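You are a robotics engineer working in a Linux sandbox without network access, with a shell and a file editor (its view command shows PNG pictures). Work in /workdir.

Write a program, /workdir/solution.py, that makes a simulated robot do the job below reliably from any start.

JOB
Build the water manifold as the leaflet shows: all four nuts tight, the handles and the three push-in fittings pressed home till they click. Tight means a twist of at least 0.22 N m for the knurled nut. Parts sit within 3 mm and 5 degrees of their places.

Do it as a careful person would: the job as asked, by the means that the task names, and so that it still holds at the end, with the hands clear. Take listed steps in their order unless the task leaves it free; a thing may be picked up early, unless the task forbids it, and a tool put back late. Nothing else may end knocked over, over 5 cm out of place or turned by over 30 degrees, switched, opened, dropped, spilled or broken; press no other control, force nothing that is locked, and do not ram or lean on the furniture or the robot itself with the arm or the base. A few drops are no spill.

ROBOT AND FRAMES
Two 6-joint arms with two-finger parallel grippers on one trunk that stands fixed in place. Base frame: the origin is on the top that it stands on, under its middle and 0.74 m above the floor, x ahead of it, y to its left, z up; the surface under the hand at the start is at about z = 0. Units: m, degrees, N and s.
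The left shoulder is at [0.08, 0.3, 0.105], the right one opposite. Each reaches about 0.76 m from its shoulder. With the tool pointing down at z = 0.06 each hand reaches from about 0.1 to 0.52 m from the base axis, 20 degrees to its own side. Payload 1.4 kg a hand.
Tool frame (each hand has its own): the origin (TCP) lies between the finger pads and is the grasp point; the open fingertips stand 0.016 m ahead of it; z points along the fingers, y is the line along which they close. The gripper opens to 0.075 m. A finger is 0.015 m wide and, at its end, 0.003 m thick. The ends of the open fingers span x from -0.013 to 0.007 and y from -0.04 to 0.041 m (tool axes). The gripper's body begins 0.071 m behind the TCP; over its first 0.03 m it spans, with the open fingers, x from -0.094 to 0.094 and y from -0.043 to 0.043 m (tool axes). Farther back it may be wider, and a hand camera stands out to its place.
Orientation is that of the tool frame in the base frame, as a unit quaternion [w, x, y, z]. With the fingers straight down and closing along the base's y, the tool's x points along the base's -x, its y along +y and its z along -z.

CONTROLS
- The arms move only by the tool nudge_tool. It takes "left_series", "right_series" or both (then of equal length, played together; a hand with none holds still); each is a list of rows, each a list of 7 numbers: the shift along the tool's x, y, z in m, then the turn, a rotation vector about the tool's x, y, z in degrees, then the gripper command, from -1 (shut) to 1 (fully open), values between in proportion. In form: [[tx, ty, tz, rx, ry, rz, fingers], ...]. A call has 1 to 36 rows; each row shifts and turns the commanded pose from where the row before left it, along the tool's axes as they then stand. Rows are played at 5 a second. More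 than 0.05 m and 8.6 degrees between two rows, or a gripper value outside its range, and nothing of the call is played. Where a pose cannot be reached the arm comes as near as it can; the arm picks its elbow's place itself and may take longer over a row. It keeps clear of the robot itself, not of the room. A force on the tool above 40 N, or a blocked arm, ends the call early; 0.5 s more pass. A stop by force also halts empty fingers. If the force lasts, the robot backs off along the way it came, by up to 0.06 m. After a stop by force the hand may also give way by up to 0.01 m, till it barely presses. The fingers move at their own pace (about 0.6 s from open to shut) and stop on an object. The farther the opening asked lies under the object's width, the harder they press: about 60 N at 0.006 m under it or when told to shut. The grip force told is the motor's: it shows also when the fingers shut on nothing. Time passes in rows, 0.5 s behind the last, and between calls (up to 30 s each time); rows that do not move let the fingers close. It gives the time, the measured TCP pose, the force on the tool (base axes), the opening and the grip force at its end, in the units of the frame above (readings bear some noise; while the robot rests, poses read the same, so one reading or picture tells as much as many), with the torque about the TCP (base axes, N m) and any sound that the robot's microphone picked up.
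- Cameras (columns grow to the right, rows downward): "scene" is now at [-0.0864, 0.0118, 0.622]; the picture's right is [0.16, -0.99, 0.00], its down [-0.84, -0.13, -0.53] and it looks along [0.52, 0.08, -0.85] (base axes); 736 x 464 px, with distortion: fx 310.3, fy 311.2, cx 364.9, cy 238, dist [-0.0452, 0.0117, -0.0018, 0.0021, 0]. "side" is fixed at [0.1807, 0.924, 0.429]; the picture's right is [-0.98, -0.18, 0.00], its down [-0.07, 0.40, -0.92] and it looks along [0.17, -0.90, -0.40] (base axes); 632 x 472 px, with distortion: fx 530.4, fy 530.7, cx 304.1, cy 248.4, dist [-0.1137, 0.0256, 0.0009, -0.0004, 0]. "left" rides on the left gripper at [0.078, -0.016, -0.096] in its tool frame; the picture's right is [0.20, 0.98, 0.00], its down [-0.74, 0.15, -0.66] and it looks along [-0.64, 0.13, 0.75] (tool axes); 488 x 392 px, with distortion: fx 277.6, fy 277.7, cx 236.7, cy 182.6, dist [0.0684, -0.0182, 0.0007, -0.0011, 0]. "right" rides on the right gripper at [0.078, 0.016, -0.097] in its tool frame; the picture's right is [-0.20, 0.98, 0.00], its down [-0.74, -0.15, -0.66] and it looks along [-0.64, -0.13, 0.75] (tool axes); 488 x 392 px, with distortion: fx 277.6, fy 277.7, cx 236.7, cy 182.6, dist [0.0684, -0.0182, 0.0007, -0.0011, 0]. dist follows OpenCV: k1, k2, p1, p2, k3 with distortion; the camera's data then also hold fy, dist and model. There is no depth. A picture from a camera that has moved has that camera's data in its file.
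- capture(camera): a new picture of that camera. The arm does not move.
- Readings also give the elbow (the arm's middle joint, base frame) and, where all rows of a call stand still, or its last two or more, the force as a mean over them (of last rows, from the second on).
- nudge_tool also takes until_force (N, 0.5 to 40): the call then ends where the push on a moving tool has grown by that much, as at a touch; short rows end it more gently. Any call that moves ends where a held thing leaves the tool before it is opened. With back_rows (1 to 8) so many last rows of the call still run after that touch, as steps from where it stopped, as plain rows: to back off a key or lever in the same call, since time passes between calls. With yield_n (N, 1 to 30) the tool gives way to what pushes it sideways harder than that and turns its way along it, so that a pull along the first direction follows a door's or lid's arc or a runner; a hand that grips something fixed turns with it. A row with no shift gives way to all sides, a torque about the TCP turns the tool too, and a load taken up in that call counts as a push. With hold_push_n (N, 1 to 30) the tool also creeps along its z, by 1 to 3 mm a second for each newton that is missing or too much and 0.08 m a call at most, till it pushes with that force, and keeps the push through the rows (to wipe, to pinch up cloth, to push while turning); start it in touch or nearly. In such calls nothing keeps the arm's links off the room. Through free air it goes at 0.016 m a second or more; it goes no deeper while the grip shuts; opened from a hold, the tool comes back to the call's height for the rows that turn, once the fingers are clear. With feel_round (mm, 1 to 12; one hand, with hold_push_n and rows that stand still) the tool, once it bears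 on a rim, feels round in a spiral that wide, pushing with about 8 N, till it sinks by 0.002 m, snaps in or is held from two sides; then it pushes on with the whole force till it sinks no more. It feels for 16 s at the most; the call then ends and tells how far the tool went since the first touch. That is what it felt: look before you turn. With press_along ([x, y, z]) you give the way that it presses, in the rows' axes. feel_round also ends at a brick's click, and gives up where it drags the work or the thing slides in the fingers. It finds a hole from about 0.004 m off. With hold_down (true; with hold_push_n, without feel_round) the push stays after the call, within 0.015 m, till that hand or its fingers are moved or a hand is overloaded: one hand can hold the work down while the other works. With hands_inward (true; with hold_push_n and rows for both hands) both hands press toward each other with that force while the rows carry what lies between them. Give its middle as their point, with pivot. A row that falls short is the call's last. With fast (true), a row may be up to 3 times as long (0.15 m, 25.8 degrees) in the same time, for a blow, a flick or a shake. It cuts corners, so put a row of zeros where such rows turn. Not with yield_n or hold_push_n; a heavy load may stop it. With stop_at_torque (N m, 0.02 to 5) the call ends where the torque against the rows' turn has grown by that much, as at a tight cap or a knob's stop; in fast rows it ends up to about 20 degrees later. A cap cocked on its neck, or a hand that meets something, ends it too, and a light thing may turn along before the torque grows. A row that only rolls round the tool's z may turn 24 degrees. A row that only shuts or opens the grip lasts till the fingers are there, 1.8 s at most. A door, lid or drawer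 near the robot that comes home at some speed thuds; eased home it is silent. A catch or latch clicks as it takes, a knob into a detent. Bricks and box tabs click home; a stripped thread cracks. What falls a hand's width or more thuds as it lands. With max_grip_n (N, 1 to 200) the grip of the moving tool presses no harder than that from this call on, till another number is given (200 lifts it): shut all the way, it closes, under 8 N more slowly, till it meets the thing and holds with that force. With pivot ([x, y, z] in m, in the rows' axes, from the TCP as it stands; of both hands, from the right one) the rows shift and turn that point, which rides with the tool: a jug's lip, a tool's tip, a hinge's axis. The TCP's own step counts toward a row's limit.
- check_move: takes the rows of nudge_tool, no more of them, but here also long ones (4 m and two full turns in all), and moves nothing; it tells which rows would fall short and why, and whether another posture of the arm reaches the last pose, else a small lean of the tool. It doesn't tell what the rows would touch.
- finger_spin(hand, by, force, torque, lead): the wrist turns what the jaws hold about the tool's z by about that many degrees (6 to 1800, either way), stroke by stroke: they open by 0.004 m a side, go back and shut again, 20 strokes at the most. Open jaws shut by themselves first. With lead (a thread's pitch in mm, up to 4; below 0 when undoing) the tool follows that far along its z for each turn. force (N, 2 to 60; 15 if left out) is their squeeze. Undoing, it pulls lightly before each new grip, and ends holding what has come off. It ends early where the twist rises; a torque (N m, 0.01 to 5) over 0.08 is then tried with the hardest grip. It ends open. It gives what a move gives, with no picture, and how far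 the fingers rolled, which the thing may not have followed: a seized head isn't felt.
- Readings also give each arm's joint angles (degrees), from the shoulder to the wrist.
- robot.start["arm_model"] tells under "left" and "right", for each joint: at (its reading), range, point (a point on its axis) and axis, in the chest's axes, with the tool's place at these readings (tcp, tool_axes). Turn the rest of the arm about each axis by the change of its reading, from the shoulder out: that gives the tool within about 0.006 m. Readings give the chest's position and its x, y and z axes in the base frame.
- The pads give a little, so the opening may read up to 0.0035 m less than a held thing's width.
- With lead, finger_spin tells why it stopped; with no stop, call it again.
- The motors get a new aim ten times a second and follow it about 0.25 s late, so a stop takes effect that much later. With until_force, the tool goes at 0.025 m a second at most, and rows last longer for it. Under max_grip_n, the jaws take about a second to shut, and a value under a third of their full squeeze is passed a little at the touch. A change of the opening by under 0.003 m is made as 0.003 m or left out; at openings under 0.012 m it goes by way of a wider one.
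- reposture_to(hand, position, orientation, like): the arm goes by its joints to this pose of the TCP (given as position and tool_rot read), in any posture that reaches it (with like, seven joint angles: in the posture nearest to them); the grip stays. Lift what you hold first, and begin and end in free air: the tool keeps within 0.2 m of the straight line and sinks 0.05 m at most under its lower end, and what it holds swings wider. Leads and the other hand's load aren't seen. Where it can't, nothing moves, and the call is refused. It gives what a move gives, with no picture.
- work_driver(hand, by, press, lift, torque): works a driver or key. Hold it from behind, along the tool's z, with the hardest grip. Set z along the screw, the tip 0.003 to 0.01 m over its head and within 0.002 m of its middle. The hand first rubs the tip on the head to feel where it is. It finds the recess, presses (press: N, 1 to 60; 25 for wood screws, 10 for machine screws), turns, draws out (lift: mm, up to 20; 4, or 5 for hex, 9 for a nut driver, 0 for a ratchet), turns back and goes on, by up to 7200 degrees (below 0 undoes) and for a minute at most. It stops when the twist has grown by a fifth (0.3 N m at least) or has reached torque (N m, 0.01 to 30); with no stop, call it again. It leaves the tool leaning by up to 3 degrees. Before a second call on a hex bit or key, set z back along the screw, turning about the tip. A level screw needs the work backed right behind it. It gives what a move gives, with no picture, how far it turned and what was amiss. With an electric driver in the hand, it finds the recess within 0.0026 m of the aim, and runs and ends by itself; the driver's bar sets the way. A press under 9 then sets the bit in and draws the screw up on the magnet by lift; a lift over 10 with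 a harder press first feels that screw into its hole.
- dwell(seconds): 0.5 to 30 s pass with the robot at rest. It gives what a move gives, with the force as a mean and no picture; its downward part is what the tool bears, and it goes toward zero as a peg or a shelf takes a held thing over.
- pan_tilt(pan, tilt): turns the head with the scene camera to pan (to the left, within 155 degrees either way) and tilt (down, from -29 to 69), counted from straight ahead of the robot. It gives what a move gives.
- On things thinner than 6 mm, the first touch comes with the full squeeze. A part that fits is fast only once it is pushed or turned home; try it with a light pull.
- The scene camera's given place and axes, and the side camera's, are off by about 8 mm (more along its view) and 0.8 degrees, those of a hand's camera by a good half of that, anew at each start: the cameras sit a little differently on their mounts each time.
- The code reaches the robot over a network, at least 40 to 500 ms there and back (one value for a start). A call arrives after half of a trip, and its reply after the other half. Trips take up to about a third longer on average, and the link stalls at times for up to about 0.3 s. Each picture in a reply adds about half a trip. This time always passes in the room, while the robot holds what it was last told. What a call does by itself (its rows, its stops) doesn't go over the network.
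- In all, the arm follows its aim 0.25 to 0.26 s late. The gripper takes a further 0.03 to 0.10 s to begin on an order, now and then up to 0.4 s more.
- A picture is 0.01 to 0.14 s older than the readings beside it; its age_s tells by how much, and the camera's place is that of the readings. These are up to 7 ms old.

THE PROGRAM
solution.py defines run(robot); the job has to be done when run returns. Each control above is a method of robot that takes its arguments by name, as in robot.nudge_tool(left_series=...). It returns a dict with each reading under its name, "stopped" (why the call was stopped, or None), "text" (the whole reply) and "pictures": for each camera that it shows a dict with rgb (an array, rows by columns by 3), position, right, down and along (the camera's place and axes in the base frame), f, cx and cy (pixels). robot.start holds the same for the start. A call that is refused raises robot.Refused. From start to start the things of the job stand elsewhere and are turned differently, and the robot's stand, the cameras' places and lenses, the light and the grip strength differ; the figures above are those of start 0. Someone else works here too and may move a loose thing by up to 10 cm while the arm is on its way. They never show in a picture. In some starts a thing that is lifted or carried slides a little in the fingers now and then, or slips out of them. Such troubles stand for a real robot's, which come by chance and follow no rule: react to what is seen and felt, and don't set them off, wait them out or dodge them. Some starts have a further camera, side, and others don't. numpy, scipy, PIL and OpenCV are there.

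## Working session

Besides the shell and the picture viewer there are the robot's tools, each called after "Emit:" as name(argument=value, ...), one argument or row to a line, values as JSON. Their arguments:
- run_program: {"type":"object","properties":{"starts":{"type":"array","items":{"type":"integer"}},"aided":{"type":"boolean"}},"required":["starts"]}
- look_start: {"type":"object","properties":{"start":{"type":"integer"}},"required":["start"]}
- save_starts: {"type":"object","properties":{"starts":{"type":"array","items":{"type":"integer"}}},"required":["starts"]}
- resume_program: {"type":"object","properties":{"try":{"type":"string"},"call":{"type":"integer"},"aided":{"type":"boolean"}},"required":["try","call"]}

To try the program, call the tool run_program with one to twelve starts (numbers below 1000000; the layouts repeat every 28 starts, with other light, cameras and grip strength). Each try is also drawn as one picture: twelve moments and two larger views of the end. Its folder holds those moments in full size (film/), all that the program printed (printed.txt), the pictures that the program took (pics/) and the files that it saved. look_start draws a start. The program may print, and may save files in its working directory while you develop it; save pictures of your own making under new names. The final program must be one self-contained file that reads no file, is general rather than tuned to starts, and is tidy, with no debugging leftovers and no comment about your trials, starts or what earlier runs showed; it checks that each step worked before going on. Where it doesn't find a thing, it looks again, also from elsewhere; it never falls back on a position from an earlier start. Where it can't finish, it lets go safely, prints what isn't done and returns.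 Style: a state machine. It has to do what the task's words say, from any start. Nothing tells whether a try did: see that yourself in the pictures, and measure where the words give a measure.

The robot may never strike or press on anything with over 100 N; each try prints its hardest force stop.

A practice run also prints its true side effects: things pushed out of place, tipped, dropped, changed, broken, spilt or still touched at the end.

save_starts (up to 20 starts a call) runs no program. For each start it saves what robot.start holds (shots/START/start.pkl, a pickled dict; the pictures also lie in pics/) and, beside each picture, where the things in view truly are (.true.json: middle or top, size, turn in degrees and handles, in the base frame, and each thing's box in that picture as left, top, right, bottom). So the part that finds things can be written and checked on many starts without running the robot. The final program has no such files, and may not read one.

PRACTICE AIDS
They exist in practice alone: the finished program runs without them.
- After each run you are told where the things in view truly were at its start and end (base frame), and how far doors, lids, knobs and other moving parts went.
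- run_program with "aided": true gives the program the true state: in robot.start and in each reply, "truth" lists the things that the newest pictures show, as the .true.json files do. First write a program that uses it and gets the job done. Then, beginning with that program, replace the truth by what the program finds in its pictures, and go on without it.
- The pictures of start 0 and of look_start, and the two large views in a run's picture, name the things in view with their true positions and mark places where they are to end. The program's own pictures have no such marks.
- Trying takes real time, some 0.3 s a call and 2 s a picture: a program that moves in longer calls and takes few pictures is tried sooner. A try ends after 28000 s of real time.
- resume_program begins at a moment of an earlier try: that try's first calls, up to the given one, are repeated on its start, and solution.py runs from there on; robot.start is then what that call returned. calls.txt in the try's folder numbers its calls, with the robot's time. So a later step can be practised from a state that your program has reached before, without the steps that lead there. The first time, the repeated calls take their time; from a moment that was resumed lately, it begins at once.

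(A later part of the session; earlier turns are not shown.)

Emit:
run_program(
  starts=[0,2,5,7,8,12,13,17,19,23,26,3],
  aided=true,
)

```text
start 0: the program ran to its end; ended at 1984 s after 740 calls; force stops 0; side effects: none; picture: runs/011_start0/film.png
truly, at the start (base frame, m): valve cartridge middle [0.395, 0.151, 0.033], turned -92.0 degrees; packing ring middle [0.162, 0.099, 0.005], turned -66.0 degrees; valve cartridge middle [0.379, -0.336, 0.033], turned -101.0 degrees; packing ring middle [0.245, 0.184, 0.005], turned -79.0 degrees; valve cartridge middle [0.507, 0.199, 0.033], turned -63.0 degrees; packing ring middle [0.261, 0.136, 0.005], turned -74.0 degrees; valve cartridge middle [0.341, -0.452, 0.033], turned -93.0 degrees; packing ring middle [0.442, 0.185, 0.005], turned -74.0 degrees; knurled nut middle [0.38, 0.284, 0.014], turned -103.0 degrees; valve handle middle [0.228, 0.364, 0.011], turned -86.0 degrees; knurled nut middle [0.301, -0.332, 0.014], turned -79.0 degrees; valve handle middle [0.224, 0.448, 0.011], turned -126.0 degrees; knurled nut middle [0.443, 0.369, 0.014], turned -94.0 degrees; valve handle middle [0.45, -0.328, 0.011], turned -100.0 degrees; knurled nut middle [0.189, -0.351, 0.014], turned -54.0 degrees; valve handle middle [0.482, -0.41, 0.011], turned -77.0 degrees
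truly, at the end (base frame, m): valve cartridge middle [0.265, -0.06, 0.089], turned -130.0 degrees; packing ring middle [0.355, -0.14, 0.089], turned -126.0 degrees; valve cartridge middle [0.265, -0.14, 0.089], turned -57.0 degrees; packing ring middle [0.266, -0.14, 0.089], turned -98.0 degrees; valve cartridge middle [0.355, -0.06, 0.089], turned -103.0 degrees; packing ring middle [0.354, -0.06, 0.089], turned -137.0 degrees; valve cartridge middle [0.355, -0.14, 0.089], turned -37.0 degrees; packing ring middle [0.265, -0.06, 0.089], turned -122.0 degrees; knurled nut middle [0.355, -0.06, 0.085], turned -163.0 degrees; valve handle middle [0.265, -0.14, 0.121], turned -125.0 degrees; knurled nut middle [0.265, -0.14, 0.085], turned -46.0 degrees; valve handle middle [0.265, -0.06, 0.121], turned 118.0 degrees; knurled nut middle [0.265, -0.06, 0.085], turned -177.0 degrees; valve handle middle [0.355, -0.06, 0.121], turned -44.0 degrees; knurled nut middle [0.355, -0.14, 0.085], turned -86.0 degrees; valve handle middle [0.355, -0.14, 0.121], turned -22.0 degrees
vent (hot pipe, left), inspect: the board is not where it was

start 2: the program ran to its end; ended at 1512 s after 518 calls; force stops 0; side effects: none; picture: runs/011_start2/film.png
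truly, at the start (base frame, m): valve cartridge middle [0.239, 0.017, 0.033], turned -41.0 degrees; packing ring middle [0.135, -0.098, 0.005], turned -78.0 degrees; valve cartridge middle [0.57, -0.176, 0.033], turned -74.0 degrees; packing ring middle [0.093, -0.027, 0.005], turned -39.0 degrees; valve cartridge middle [0.267, 0.131, 0.033], turned -69.0 degrees; packing ring middle [0.172, -0.053, 0.005], turned -49.0 degrees; valve cartridge middle [0.528, -0.341, 0.033], turned -59.0 degrees; packing ring middle [0.202, 0.055, 0.005], turned -41.0 degrees; knurled nut middle [0.129, 0.063, 0.014], turned -27.0 degrees; valve handle middle [0.033, 0.111, 0.011], turned -47.0 degrees; knurled nut middle [0.49, -0.386, 0.014], turned -65.0 degrees; valve handle middle [-0.05, 0.14, 0.011], turned -23.0 degrees; knurled nut middle [0.141, 0.197, 0.014], turned -61.0 degrees; valve handle middle [0.616, -0.232, 0.011], turned -15.0 degrees; knurled nut middle [0.569, -0.411, 0.014], turned -27.0 degrees; valve handle middle [0.579, -0.291, 0.011], turned -45.0 degrees
truly, at the end (base frame, m): valve cartridge middle [0.357, -0.265, 0.089], turned -96.0 degrees; packing ring middle [0.364, -0.144, 0.09], turned -122.0 degrees; valve cartridge middle [0.3, -0.209, 0.089], turned -91.0 degrees; valve cartridge middle [0.364, -0.145, 0.089], turned -106.0 degrees; valve cartridge middle [0.42, -0.202, 0.089], turned -39.0 degrees; packing ring middle [0.42, -0.202, 0.09], turned -94.0 degrees; knurled nut middle [0.357, -0.265, 0.085], turned -109.0 degrees; valve handle middle [0.033, 0.111, 0.011], turned -47.0 degrees; knurled nut middle [0.364, -0.145, 0.086], turned -25.0 degrees; valve handle middle [-0.05, 0.14, 0.011], turned -23.0 degrees; knurled nut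 middle [0.141, 0.197, 0.014], turned -61.0 degrees; valve handle middle [0.616, -0.232, 0.011], turned -15.0 degrees; knurled nut middle [0.301, -0.209, 0.086], turned 24.0 degrees; valve handle middle [0.579, -0.291, 0.011], turned -45.0 degrees; hammer arrester middle [0.509, -0.12, 0.062], turned -37.0 degrees; pressure gauge middle [0.451, -0.076, 0.033], turned -37.0 degrees
nut (hot pipe, right), grasp: the right arm fell short of its aim
nut (hot pipe, right), approach: the right arm fell short of its aim
nut (hot pipe, right), approach: the right arm fell short of its aim
nut (hot pipe, right), approach: the right arm fell short of its aim
nut (hot pipe, right), approach: the right arm fell short of its aim
nut (hot pipe, right), approach: the right arm fell short of its aim
nut (hot pipe, right), approach: the right arm fell short of its aim
nut (hot pipe, right), approach: the right arm fell short of its aim
Not done: nut (hot pipe, right), red handle (hot pipe, left), red handle (hot pipe, right), blue handle (cold pipe, left), blue handle (cold pipe, right), vent (hot pipe, left), gauge (hot pipe, right), arrester (cold pipe, right)

start 5: the program ran to its end; ended at 2295 s after 750 calls; force stops 0; side effects: none; picture: runs/011_start5/film.png
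truly, at the start (base frame, m): valve cartridge middle [0.481, 0.046, 0.033], turned -107.0 degrees; packing ring middle [0.149, 0.079, 0.005], turned -61.0 degrees; valve cartridge middle [0.397, -0.348, 0.033], turned -95.0 degrees; packing ring middle [0.208, 0.225, 0.005], turned -107.0 degrees; valve cartridge middle [0.414, 0.223, 0.033], turned -109.0 degrees; packing ring middle [0.443, -0.005, 0.005], turned -75.0 degrees; valve cartridge middle [0.417, -0.402, 0.033], turned -71.0 degrees; packing ring middle [0.231, 0.16, 0.005], turned -91.0 degrees; knurled nut middle [0.344, 0.277, 0.014], turned -112.0 degrees; valve handle middle [0.262, 0.34, 0.011], turned -109.0 degrees; knurled nut middle [0.343, -0.337, 0.014], turned -98.0 degrees; valve handle middle [0.372, 0.424, 0.011], turned -106.0 degrees; knurled nut middle [0.506, 0.341, 0.014], turned -83.0 degrees; valve handle middle [0.568, -0.262, 0.011], turned -53.0 degrees; knurled nut middle [0.229, -0.349, 0.014], turned -117.0 degrees; valve handle middle [0.595, -0.327, 0.011], turned -88.0 degrees
truly, at the end (base frame, m): valve cartridge middle [0.355, -0.06, 0.089], turned -129.0 degrees; packing ring middle [0.355, -0.059, 0.089], turned -99.0 degrees; valve cartridge middle [0.265, -0.14, 0.089], turned -49.0 degrees; packing ring middle [0.265, -0.06, 0.089], turned -95.0 degrees; valve cartridge middle [0.265, -0.06, 0.089], turned -158.0 degrees; packing ring middle [0.265, -0.14, 0.089], turned -30.0 degrees; valve cartridge middle [0.355, -0.14, 0.089], turned -14.0 degrees; packing ring middle [0.354, -0.14, 0.089], turned -135.0 degrees; knurled nut middle [0.355, -0.06, 0.085], turned 180.0 degrees; valve handle middle [0.265, -0.06, 0.121], turned 178.0 degrees; knurled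 nut middle [0.265, -0.14, 0.085], turned -63.0 degrees; valve handle middle [0.265, -0.14, 0.121], turned 167.0 degrees; knurled nut middle [0.265, -0.06, 0.085], turned -163.0 degrees; valve handle middle [0.355, -0.14, 0.121], turned -40.0 degrees; knurled nut middle [0.355, -0.14, 0.085], turned -35.0 degrees; valve handle middle [0.355, -0.06, 0.121], turned -58.0 degrees

start 7: the program ran to its end; ended at 1956 s after 695 calls; force stops 0; side effects: none; picture: runs/011_start7/film.png
truly, at the start (base frame, m): valve cartridge middle [0.407, 0.019, 0.033], turned -61.0 degrees; packing ring middle [0.117, 0.022, 0.005], turned -110.0 degrees; valve cartridge middle [0.337, -0.325, 0.033], turned -127.0 degrees; packing ring middle [0.079, 0.082, 0.005], turned -112.0 degrees; valve cartridge middle [0.342, 0.148, 0.033], turned -105.0 degrees; packing ring middle [0.381, 0.092, 0.005], turned -83.0 degrees; valve cartridge middle [0.275, -0.317, 0.033], turned -109.0 degrees; packing ring middle [0.304, 0.205, 0.005], turned -107.0 degrees; knurled nut middle [0.241, 0.27, 0.014], turned -59.0 degrees; valve handle middle [0.139, 0.25, 0.011], turned -77.0 degrees; knurled nut middle [0.187, -0.345, 0.014], turned -69.0 degrees; knurled nut middle [0.335, 0.327, 0.014], turned -55.0 degrees; valve handle middle [0.469, -0.308, 0.011], turned -83.0 degrees; knurled nut middle [0.286, -0.445, 0.014], turned -80.0 degrees; valve handle middle [0.431, -0.406, 0.011], turned -74.0 degrees; hammer arrester middle [0.404, -0.211, 0.062], turned -85.0 degrees
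truly, at the end (base frame, m): valve cartridge middle [0.305, -0.061, 0.089], turned -59.0 degrees; packing ring middle [0.305, -0.139, 0.089], turned -171.0 degrees; valve cartridge middle [0.305, -0.14, 0.089], turned -89.0 degrees; valve cartridge middle [0.215, -0.06, 0.089], turned -146.0 degrees; valve cartridge middle [0.215, -0.14, 0.089], turned -57.0 degrees; packing ring middle [0.305, -0.061, 0.089], turned -130.0 degrees; knurled nut middle [0.305, -0.06, 0.085], turned 178.0 degrees; valve handle middle [0.139, 0.25, 0.011], turned -77.0 degrees; knurled nut middle [0.305, -0.14, 0.085], turned 51.0 degrees; valve handle middle [0.142, 0.401, 0.011], turned -125.0 degrees; knurled nut middle [0.215, -0.06, 0.085], turned -142.0 degrees; valve handle middle [0.305, -0.14, 0.121], turned -60.0 degrees; knurled nut middle [0.215, -0.14, 0.085], turned -10.0 degrees; valve handle middle [0.305, -0.061, 0.121], turned -13.0 degrees; hammer arrester middle [0.404, -0.211, 0.062], turned -85.0 degrees; pressure gauge middle [0.398, -0.139, 0.033], turned -85.0 degrees
blue handle (cold pipe, left), choose: no arm can bring a blue handle to its place
blue handle (cold pipe, left), approach: the left arm fell short of its aim
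blue handle (cold pipe, left), approach: the left arm fell short of its aim
blue handle (cold pipe, left), approach: the left arm fell short of its aim
blue handle (cold pipe, left), approach: the left arm fell short of its aim
blue handle (cold pipe, left), approach: the left arm fell short of its aim
blue handle (cold pipe, left), approach: the left arm fell short of its aim
blue handle (cold pipe, left), approach: the left arm fell short of its aim
Not done: blue handle (cold pipe, left), blue handle (cold pipe, right), vent (hot pipe, left), gauge (hot pipe, right), arrester (cold pipe, right)

start 8: the program ran to its end; ended at 2165 s after 806 calls; force stops 0; side effects: none; picture: runs/011_start8/film.png
truly, at the start (base frame, m): valve cartridge middle [0.468, 0.028, 0.033], turned -105.0 degrees; packing ring middle [0.133, 0.113, 0.005], turned -70.0 degrees; valve cartridge middle [0.384, -0.305, 0.033], turned -94.0 degrees; packing ring middle [0.228, 0.22, 0.005], turned -94.0 degrees; valve cartridge middle [0.407, 0.126, 0.033], turned -116.0 degrees; packing ring middle [0.199, 0.08, 0.005], turned -127.0 degrees; valve cartridge middle [0.398, -0.405, 0.033], turned -86.0 degrees; packing ring middle [0.252, 0.154, 0.005], turned -114.0 degrees; knurled nut middle [0.489, 0.289, 0.014], turned -75.0 degrees; valve handle middle [0.428, 0.353, 0.011], turned -99.0 degrees; knurled nut middle [0.267, -0.334, 0.014], turned -99.0 degrees; valve handle middle [0.31, 0.446, 0.011], turned -78.0 degrees; knurled nut middle [0.379, 0.272, 0.014], turned -114.0 degrees; valve handle middle [0.593, -0.201, 0.011], turned -64.0 degrees; knurled nut middle [0.284, -0.443, 0.014], turned -111.0 degrees; valve handle middle [0.55, -0.309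, 0.011], turned -51.0 degrees
truly, at the end (base frame, m): valve cartridge middle [0.355, -0.06, 0.089], turned -125.0 degrees; packing ring middle [0.355, -0.14, 0.089], turned -124.0 degrees; valve cartridge middle [0.265, -0.14, 0.089], turned -58.0 degrees; packing ring middle [0.265, -0.061, 0.089], turned -96.0 degrees; valve cartridge middle [0.265, -0.06, 0.089], turned -151.0 degrees; packing ring middle [0.265, -0.14, 0.089], turned 150.0 degrees; valve cartridge middle [0.355, -0.14, 0.089], turned -44.0 degrees; knurled nut middle [0.355, -0.06, 0.085], turned -136.0 degrees; valve handle middle [0.265, -0.06, 0.121], turned -168.0 degrees; knurled nut middle [0.265, -0.14, 0.085], turned -67.0 degrees; valve handle middle [0.265, -0.14, 0.121], turned -172.0 degrees; knurled nut middle [0.265, -0.06, 0.085], turned -176.0 degrees; valve handle middle [0.355, -0.14, 0.121], turned -82.0 degrees; knurled nut middle [0.355, -0.14, 0.085], turned -71.0 degrees; valve handle middle [0.355, -0.06, 0.121], turned -12.0 degrees; hammer arrester middle [0.265, -0.212, 0.112], turned -97.0 degrees
cartridge (hot pipe, left), grasp: stopped in row 10 (left hand): the held thing left the tool; the commanded pose is now the measured one

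start 12: the program ran to its end; ended at 841 s after 271 calls; force stops 0; side effects: none; picture: runs/011_start12/film.png
truly, at the start (base frame, m): valve cartridge middle [0.371, 0.031, 0.033], turned -66.0 degrees; packing ring middle [0.183, -0.246, 0.005], turned -13.0 degrees; valve cartridge middle [0.572, -0.296, 0.033], turned -57.0 degrees; packing ring middle [0.057, -0.083, 0.005], turned -57.0 degrees; valve cartridge middle [0.261, 0.02, 0.033], turned -65.0 degrees; packing ring middle [0.22, -0.046, 0.005], turned -77.0 degrees; valve cartridge middle [0.638, -0.369, 0.033], turned -66.0 degrees; packing ring middle [0.156, -0.065, 0.005], turned -15.0 degrees; knurled nut middle [0.159, 0.106, 0.014], turned -23.0 degrees; valve handle middle [0.099, 0.053, 0.011], turned -21.0 degrees; knurled nut middle [0.503, -0.381, 0.014], turned -28.0 degrees; valve handle middle [0.009, 0.15, 0.011], turned -31.0 degrees; knurled nut middle [0.116, 0.17, 0.014], turned -48.0 degrees; valve handle middle [0.659, -0.229, 0.011], turned -80.0 degrees; knurled nut middle [0.593, -0.421, 0.014], turned -78.0 degrees; valve handle middle [0.705, -0.322, 0.011], turned -59.0 degrees
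truly, at the end (base frame, m): valve cartridge middle [0.3, -0.208, 0.089], turned -92.0 degrees; packing ring middle [0.356, -0.265, 0.09], turned 17.0 degrees; valve cartridge middle [0.357, -0.265, 0.089], turned -51.0 degrees; packing ring middle [0.057, -0.083, 0.005], turned -57.0 degrees; valve cartridge middle [0.421, -0.201, 0.089], turned -107.0 degrees; packing ring middle [0.363, -0.145, 0.09], turned -157.0 degrees; valve cartridge middle [0.364, -0.145, 0.089], turned -31.0 degrees; packing ring middle [0.299, -0.208, 0.09], turned -63.0 degrees; knurled nut middle [0.159, 0.106, 0.014], turned -23.0 degrees; valve handle middle [0.099, 0.053, 0.011], turned -21.0 degrees; knurled nut middle [0.503, -0.381, 0.014], turned -28.0 degrees; valve handle middle [0.009, 0.15, 0.011], turned -31.0 degrees; knurled nut middle [0.116, 0.17, 0.014], turned -48.0 degrees; valve handle middle [0.659, -0.229, 0.011], turned -80.0 degrees; knurled nut middle [0.593, -0.421, 0.014], turned -78.0 degrees; valve handle middle [0.705, -0.322, 0.011], turned -59.0 degrees
cartridge (hot pipe, right), grasp: stopped in row 10 (right hand): the held thing left the tool; the commanded pose is now the measured one
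ring (hot pipe, right), approach: the right arm fell short of its aim
ring (hot pipe, right), approach: the right arm fell short of its aim
ring (hot pipe, right), approach: the right arm fell short of its aim
ring (hot pipe, right), approach: the right arm fell short of its aim
ring (hot pipe, right), approach: the right arm fell short of its aim
ring (hot pipe, right), approach: the right arm fell short of its aim
ring (hot pipe, right), approach: the right arm fell short of its aim
ring (hot pipe, right), approach: the right arm fell short of its aim
Not done: ring (hot pipe, right), nut (hot pipe, left), nut (hot pipe, right), nut (cold pipe, left), nut (cold pipe, right), red handle (hot pipe, left), red handle (hot pipe, right), blue handle (cold pipe, left), blue handle (cold pipe, right), vent (hot pipe, left), gauge (hot pipe, right), arrester (cold pipe, right)

start 13: the program ran to its end; ended at 835 s after 283 calls; force stops 0; side effects: none; picture: runs/011_start13/film.png
truly, at the start (base frame, m): valve cartridge middle [0.431, 0.022, 0.033], turned -90.0 degrees; packing ring middle [0.103, 0.091, 0.005], turned -86.0 degrees; valve cartridge middle [0.323, -0.321, 0.033], turned -103.0 degrees; packing ring middle [0.165, 0.135, 0.005], turned -82.0 degrees; valve cartridge middle [0.323, 0.121, 0.033], turned -112.0 degrees; packing ring middle [0.265, 0.122, 0.005], turned -66.0 degrees; valve cartridge middle [0.298, -0.401, 0.033], turned -91.0 degrees; packing ring middle [0.352, 0.185, 0.005], turned -124.0 degrees; knurled nut middle [0.242, 0.273, 0.014], turned -118.0 degrees; valve handle middle [0.186, 0.342, 0.011], turned -60.0 degrees; knurled nut middle [0.231, -0.319, 0.014], turned -63.0 degrees; valve handle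 middle [0.206, 0.444, 0.011], turned -82.0 degrees; knurled nut middle [0.423, 0.347, 0.014], turned -72.0 degrees; valve handle middle [0.535, -0.207, 0.011], turned -59.0 degrees; knurled nut middle [0.202, -0.404, 0.014], turned -119.0 degrees; valve handle middle [0.289, -0.468, 0.011], turned -114.0 degrees
truly, at the end (base frame, m): valve cartridge middle [0.215, -0.06, 0.089], turned -120.0 degrees; packing ring middle [0.103, 0.091, 0.005], turned -86.0 degrees; valve cartridge middle [0.215, -0.14, 0.089], turned -56.0 degrees; packing ring middle [0.165, 0.135, 0.005], turned -82.0 degrees; valve cartridge middle [0.305, -0.06, 0.089], turned -133.0 degrees; packing ring middle [0.265, 0.122, 0.005], turned -66.0 degrees; valve cartridge middle [0.3, -0.401, 0.033], turned -102.0 degrees; packing ring middle [0.352, 0.185, 0.005], turned -124.0 degrees; knurled nut middle [0.242, 0.273, 0.014], turned -118.0 degrees; valve handle middle [0.186, 0.342, 0.011], turned -60.0 degrees; knurled nut middle [0.231, -0.319, 0.014], turned -63.0 degrees; valve handle middle [0.206, 0.444, 0.011], turned -82.0 degrees; knurled nut middle [0.423, 0.347, 0.014], turned -72.0 degrees; valve handle middle [0.535, -0.207, 0.011], turned -59.0 degrees; knurled nut middle [0.202, -0.404, 0.014], turned -119.0 degrees; valve handle middle [0.289, -0.468, 0.011], turned -114.0 degrees
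cartridge (cold pipe, right), grasp: the fingers, 26 mm apart, do not hold the cartridge
cartridge (cold pipe, right), grasp: the fingers, 26 mm apart, do not hold the cartridge
cartridge (hot pipe, right), grasp: the fingers, 26 mm apart, do not hold the cartridge
cartridge (hot pipe, right), grasp: the fingers, 26 mm apart, do not hold the cartridge
cartridge (cold pipe, right), grasp: the fingers, 26 mm apart, do not hold the cartridge
cartridge (cold pipe, right), grasp: the fingers, 26 mm apart, do not hold the cartridge
cartridge (hot pipe, right), grasp: the fingers, 26 mm apart, do not hold the cartridge
cartridge (cold pipe, right), grasp: the fingers, 26 mm apart, do not hold the cartridge
cartridge (hot pipe, right), grasp: the fingers, 26 mm apart, do not hold the cartridge
cartridge (hot pipe, right), grasp: the fingers, 26 mm apart, do not hold the cartridge
cartridge (hot pipe, right), grasp: the fingers, 26 mm apart, do not hold the cartridge
cartridge (hot pipe, right), grasp: the fingers, 26 mm apart, do not hold the cartridge
cartridge (hot pipe, right), grasp: the fingers, 26 mm apart, do not hold the cartridge
Not done: cartridge (hot pipe, right), ring (hot pipe, left), ring (hot pipe, right), ring (cold pipe, left), ring (cold pipe, right), nut (hot pipe, left), nut (hot pipe, right), nut (cold pipe, left), nut (cold pipe, right), red handle (hot pipe, left), red handle (hot pipe, right), blue handle (cold pipe, left), blue handle (cold pipe, right), vent (hot pipe, left), gauge (hot pipe, right), arrester (cold pipe, right)

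start 17: the program ran to its end; ended at 1989 s after 718 calls; force stops 0; side effects: none; picture: runs/011_start17/film.png
truly, at the start (base frame, m): valve cartridge middle [0.439, 0.041, 0.033], turned -80.0 degrees; packing ring middle [0.14, 0.05, 0.005], turned -101.0 degrees; valve cartridge middle [0.409, -0.328, 0.033], turned -73.0 degrees; packing ring middle [0.253, 0.169, 0.005], turned -70.0 degrees; valve cartridge middle [0.4, 0.212, 0.033], turned -73.0 degrees; packing ring middle [0.387, 0.152, 0.005], turned -90.0 degrees; valve cartridge middle [0.325, -0.431, 0.033], turned -88.0 degrees; packing ring middle [0.237, 0.106, 0.005], turned -122.0 degrees; knurled nut middle [0.453, 0.241, 0.014], turned -92.0 degrees; valve handle middle [0.34, 0.289, 0.011], turned -55.0 degrees; knurled nut middle [0.237, -0.35, 0.014], turned -127.0 degrees; valve handle middle [0.182, 0.338, 0.011], turned -111.0 degrees; knurled nut middle [0.411, 0.334, 0.014], turned -108.0 degrees; valve handle middle [0.492, -0.27, 0.011], turned -78.0 degrees; knurled nut middle [0.329, -0.368, 0.014], turned -125.0 degrees; valve handle middle [0.59, -0.315, 0.011], turned -62.0 degrees
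truly, at the end (base frame, m): valve cartridge middle [0.265, -0.14, 0.089], turned -135.0 degrees; packing ring middle [0.355, -0.06, 0.089], turned -140.0 degrees; valve cartridge middle [0.355, -0.06, 0.089], turned -32.0 degrees; packing ring middle [0.265, -0.139, 0.089], turned -101.0 degrees; valve cartridge middle [0.265, -0.06, 0.089], turned -132.0 degrees; packing ring middle [0.265, -0.06, 0.089], turned -139.0 degrees; valve cartridge middle [0.355, -0.14, 0.089], turned -35.0 degrees; packing ring middle [0.355, -0.139, 0.089], turned -172.0 degrees; knurled nut middle [0.355, -0.06, 0.085], turned -144.0 degrees; valve handle middle [0.265, -0.14, 0.121], turned -117.0 degrees; knurled nut middle [0.355, -0.14, 0.085], turned -59.0 degrees; valve handle middle [0.265, -0.06, 0.121], turned 125.0 degrees; knurled nut middle [0.265, -0.06, 0.085], turned 174.0 degrees; valve handle middle [0.355, -0.06, 0.121], turned 16.0 degrees; knurled nut middle [0.265, -0.14, 0.085], turned -83.0 degrees; valve handle middle [0.355, -0.14, 0.121], turned -33.0 degrees

start 19: the program ran to its end; ended at 1824 s after 444 calls; force stops 0; side effects: none; picture: runs/011_start19/film.png
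truly, at the start (base frame, m): valve cartridge middle [0.425, 0.058, 0.033], turned -75.0 degrees; packing ring middle [0.13, 0.079, 0.005], turned -105.0 degrees; valve cartridge middle [0.276, -0.337, 0.033], turned -109.0 degrees; packing ring middle [0.088, 0.138, 0.005], turned -68.0 degrees; valve cartridge middle [0.379, 0.106, 0.033], turned -94.0 degrees; packing ring middle [0.166, 0.15, 0.005], turned -67.0 degrees; valve cartridge middle [0.337, -0.378, 0.033], turned -110.0 degrees; packing ring middle [0.218, 0.148, 0.005], turned -95.0 degrees; knurled nut middle [0.427, 0.185, 0.014], turned -96.0 degrees; valve handle middle [0.177, 0.26, 0.011], turned -102.0 degrees; knurled nut middle [0.191, -0.36, 0.014], turned -116.0 degrees; valve handle middle [0.148, 0.33, 0.011], turned -54.0 degrees; knurled nut middle [0.244, 0.279, 0.014], turned -56.0 degrees; valve handle middle [0.415, -0.306, 0.011], turned -53.0 degrees; knurled nut middle [0.27, -0.431, 0.014], turned -93.0 degrees; valve handle middle [0.52, -0.264, 0.011], turned -98.0 degrees
truly, at the end (base frame, m): valve cartridge middle [0.394, 0.002, 0.015], turned -18.0 degrees; packing ring middle [0.13, 0.079, 0.005], turned -105.0 degrees; valve cartridge middle [0.305, -0.06, 0.089], turned -54.0 degrees; packing ring middle [0.088, 0.138, 0.005], turned -68.0 degrees; valve cartridge middle [0.215, -0.061, 0.089], turned -129.0 degrees; packing ring middle [0.166, 0.15, 0.005], turned -67.0 degrees; valve cartridge middle [0.215, -0.14, 0.089], turned -45.0 degrees; packing ring middle [0.218, 0.148, 0.005], turned -95.0 degrees; knurled nut middle [0.427, 0.185, 0.014], turned -96.0 degrees; valve handle middle [0.177, 0.26, 0.011], turned -102.0 degrees; knurled nut middle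 [0.191, -0.36, 0.014], turned -116.0 degrees; valve handle middle [0.148, 0.33, 0.011], turned -54.0 degrees; knurled nut middle [0.244, 0.279, 0.014], turned -56.0 degrees; valve handle middle [0.415, -0.306, 0.011], turned -53.0 degrees; knurled nut middle [0.27, -0.431, 0.014], turned -93.0 degrees; valve handle middle [0.52, -0.264, 0.011], turned -98.0 degrees
cartridge (cold pipe, left), carry: stopped in row 5 (left hand): the held thing left the tool; the commanded pose is now the measured one
cartridge (hot pipe, right), comb: no cartridge is in sight
cartridge (hot pipe, right), comb: no cartridge is in sight
cartridge (hot pipe, right), comb: no cartridge is in sight
Not done: cartridge (hot pipe, right), ring (hot pipe, left), ring (hot pipe, right), ring (cold pipe, left), ring (cold pipe, right), nut (hot pipe, left), nut (hot pipe, right), nut (cold pipe, left), nut (cold pipe, right), red handle (hot pipe, left), red handle (hot pipe, right), blue handle (cold pipe, left), blue handle (cold pipe, right), vent (hot pipe, left), gauge (hot pipe, right), arrester (cold pipe, right)

start 23: the program ran to its end; ended at 1964 s after 750 calls; force stops 0; side effects: none; picture: runs/011_start23/film.png
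truly, at the start (base frame, m): valve cartridge middle [0.487, 0.018, 0.033], turned -106.0 degrees; packing ring middle [0.158, 0.025, 0.005], turned -123.0 degrees; valve cartridge middle [0.338, -0.416, 0.033], turned -84.0 degrees; packing ring middle [0.236, 0.044, 0.005], turned -130.0 degrees; valve cartridge middle [0.4, 0.035, 0.033], turned -93.0 degrees; packing ring middle [0.316, 0.013, 0.005], turned -78.0 degrees; valve cartridge middle [0.406, -0.431, 0.033], turned -62.0 degrees; packing ring middle [0.241, 0.122, 0.005], turned -108.0 degrees; knurled nut middle [0.344, 0.152, 0.014], turned -101.0 degrees; valve handle middle [0.202, 0.233, 0.011], turned -115.0 degrees; knurled nut middle [0.262, -0.434, 0.014], turned -82.0 degrees; valve handle middle [0.387, 0.31, 0.011], turned -65.0 degrees; knurled nut middle [0.511, 0.248, 0.014], turned -96.0 degrees; valve handle middle [0.409, -0.499, 0.011], turned -114.0 degrees; knurled nut middle [0.332, -0.497, 0.014], turned -72.0 degrees; valve handle middle [0.556, -0.494, 0.011], turned -103.0 degrees
truly, at the end (base frame, m): valve cartridge middle [0.355, -0.16, 0.089], turned -118.0 degrees; packing ring middle [0.264, -0.16, 0.089], turned -164.0 degrees; valve cartridge middle [0.265, -0.24, 0.089], turned -56.0 degrees; packing ring middle [0.266, -0.24, 0.089], turned -179.0 degrees; valve cartridge middle [0.265, -0.16, 0.089], turned -115.0 degrees; valve cartridge middle [0.355, -0.24, 0.089], turned -28.0 degrees; packing ring middle [0.356, -0.24, 0.089], turned -165.0 degrees; knurled nut middle [0.355, -0.24, 0.085], turned -163.0 degrees; valve handle middle [0.265, -0.24, 0.121], turned -175.0 degrees; knurled nut middle [0.265, -0.24, 0.085], turned -28.0 degrees; valve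 handle middle [0.265, -0.16, 0.121], turned -132.0 degrees; knurled nut middle [0.265, -0.16, 0.085], turned -152.0 degrees; valve handle middle [0.355, -0.16, 0.121], turned -58.0 degrees; knurled nut middle [0.355, -0.16, 0.085], turned -20.0 degrees; valve handle middle [0.355, -0.24, 0.121], turned -68.0 degrees; hammer arrester middle [0.265, -0.312, 0.112], turned -95.0 degrees
red handle (hot pipe, right), insert: the part does not go down
vent (hot pipe, left), inspect: the board is not where it was

start 26: the program ran to its end; ended at 794 s after 231 calls; force stops 0; side effects: none; picture: runs/011_start26/film.png
truly, at the start (base frame, m): valve cartridge middle [0.262, 0.005, 0.033], turned -44.0 degrees; packing ring middle [0.161, -0.21, 0.005], turned -73.0 degrees; valve cartridge middle [0.525, -0.342, 0.033], turned -53.0 degrees; packing ring middle [0.101, -0.165, 0.005], turned -14.0 degrees; valve cartridge middle [0.32, 0.049, 0.033], turned -64.0 degrees; packing ring middle [0.206, -0.049, 0.005], turned -49.0 degrees; valve cartridge middle [0.54, -0.417, 0.033], turned -50.0 degrees; packing ring middle [0.074, -0.047, 0.005], turned -78.0 degrees; knurled nut middle [0.131, 0.074, 0.014], turned -11.0 degrees; valve handle middle [0.089, 0.017, 0.011], turned -37.0 degrees; knurled nut middle [0.461, -0.444, 0.014], turned -7.0 degrees; valve handle middle [-0.047, 0.156, 0.011], turned -38.0 degrees; knurled nut middle [0.141, 0.196, 0.014], turned -44.0 degrees; valve handle middle [0.633, -0.375, 0.011], turned -72.0 degrees; knurled nut middle [0.501, -0.495, 0.014], turned -41.0 degrees; valve handle middle [0.726, -0.325, 0.011], turned -76.0 degrees
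truly, at the end (base frame, m): valve cartridge middle [0.364, -0.145, 0.089], turned -74.0 degrees; packing ring middle [0.42, -0.202, 0.09], turned -149.0 degrees; valve cartridge middle [0.42, -0.202, 0.089], turned -32.0 degrees; packing ring middle [0.101, -0.165, 0.005], turned -14.0 degrees; valve cartridge middle [0.301, -0.209, 0.089], turned -97.0 degrees; packing ring middle [0.363, -0.145, 0.09], turned -81.0 degrees; valve cartridge middle [0.357, -0.265, 0.089], turned -29.0 degrees; packing ring middle [0.074, -0.047, 0.005], turned -78.0 degrees; knurled nut middle [0.131, 0.074, 0.014], turned -11.0 degrees; valve handle middle [0.089, 0.017, 0.011], turned -37.0 degrees; knurled nut middle [0.461, -0.444, 0.014], turned -7.0 degrees; valve handle middle [-0.047, 0.156, 0.011], turned -38.0 degrees; knurled nut middle [0.141, 0.196, 0.014], turned -44.0 degrees; valve handle middle [0.633, -0.375, 0.011], turned -72.0 degrees; knurled nut middle [0.501, -0.495, 0.014], turned -41.0 degrees; valve handle middle [0.726, -0.325, 0.011], turned -76.0 degrees
ring (cold pipe, left), approach: the right arm fell short of its aim
ring (cold pipe, left), approach: the right arm fell short of its aim
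ring (cold pipe, left), approach: the right arm fell short of its aim
ring (cold pipe, left), approach: the right arm fell short of its aim
ring (cold pipe, left), approach: the right arm fell short of its aim
ring (cold pipe, left), approach: the right arm fell short of its aim
ring (cold pipe, left), approach: the right arm fell short of its aim
ring (cold pipe, left), approach: the right arm fell short of its aim
Not done: ring (cold pipe, left), ring (cold pipe, right), nut (hot pipe, left), nut (hot pipe, right), nut (cold pipe, left), nut (cold pipe, right), red handle (hot pipe, left), red handle (hot pipe, right), blue handle (cold pipe, left), blue handle (cold pipe, right), vent (hot pipe, left), gauge (hot pipe, right), arrester (cold pipe, right)

start 3: the program ran to its end; ended at 2198 s after 751 calls; force stops 0; side effects: none; picture: runs/011_start3/film.png
truly, at the start (base frame, m): valve cartridge middle [0.474, 0.088, 0.033], turned -57.0 degrees; packing ring middle [0.164, 0.005, 0.005], turned -117.0 degrees; valve cartridge middle [0.484, -0.239, 0.033], turned -69.0 degrees; packing ring middle [0.27, 0.116, 0.005], turned -88.0 degrees; valve cartridge middle [0.422, 0.149, 0.033], turned -118.0 degrees; packing ring middle [0.215, 0.089, 0.005], turned -69.0 degrees; valve cartridge middle [0.292, -0.333, 0.033], turned -68.0 degrees; packing ring middle [0.296, 0.189, 0.005], turned -113.0 degrees; knurled nut middle [0.521, 0.208, 0.014], turned -126.0 degrees; valve handle middle [0.306, 0.284, 0.011], turned -82.0 degrees; knurled nut middle [0.222, -0.317, 0.014], turned -100.0 degrees; valve handle middle [0.255, 0.407, 0.011], turned -69.0 degrees; knurled nut middle [0.468, 0.313, 0.014], turned -95.0 degrees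; valve handle middle [0.381, -0.376, 0.011], turned -101.0 degrees; knurled nut middle [0.309, -0.394, 0.014], turned -110.0 degrees; valve handle middle [0.463, -0.316, 0.011], turned -59.0 degrees
truly, at the end (base frame, m): valve cartridge middle [0.265, -0.06, 0.089], turned -92.0 degrees; packing ring middle [0.355, -0.061, 0.089], turned -174.0 degrees; valve cartridge middle [0.355, -0.06, 0.089], turned -39.0 degrees; packing ring middle [0.265, -0.14, 0.089], turned -115.0 degrees; valve cartridge middle [0.265, -0.14, 0.089], turned -160.0 degrees; packing ring middle [0.356, -0.139, 0.089], turned -134.0 degrees; valve cartridge middle [0.355, -0.14, 0.089], turned -32.0 degrees; packing ring middle [0.264, -0.06, 0.089], turned -150.0 degrees; knurled nut middle [0.355, -0.06, 0.085], turned 164.0 degrees; valve handle middle [0.265, -0.14, 0.121], turned -144.0 degrees; knurled nut middle [0.355, -0.14, 0.085], turned -40.0 degrees; valve handle middle [0.265, -0.06, 0.121], turned -159.0 degrees; knurled nut middle [0.265, -0.06, 0.085], turned -170.0 degrees; valve handle middle [0.355, -0.06, 0.121], turned -50.0 degrees; knurled nut middle [0.265, -0.14, 0.085], turned -76.0 degrees; valve handle middle [0.355, -0.14, 0.121], turned -29.0 degrees
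vent (hot pipe, left), inspect: the board is not where it was
```

```bash
cd /workdir && wc -l src/*.py && ls runs | tail -20
```

```text
   92 src/00_head.py
  321 src/10_vision.py
  124 src/20_models.py
  123 src/30_find.py
  112 src/40_kinematics.py
   64 src/50_belief.py
  211 src/60_arm.py
  269 src/70_cell.py
  134 src/75_plan.py
  398 src/80_job.py
 1848 total
008_start3
008_start5
008_start9
009_start1
009_start9
010_start16
010_start4
010_start9
011_start0
011_start12
011_start13
011_start17
011_start19
011_start2
011_start23
011_start26
011_start3
011_start5
011_start7
011_start8
```

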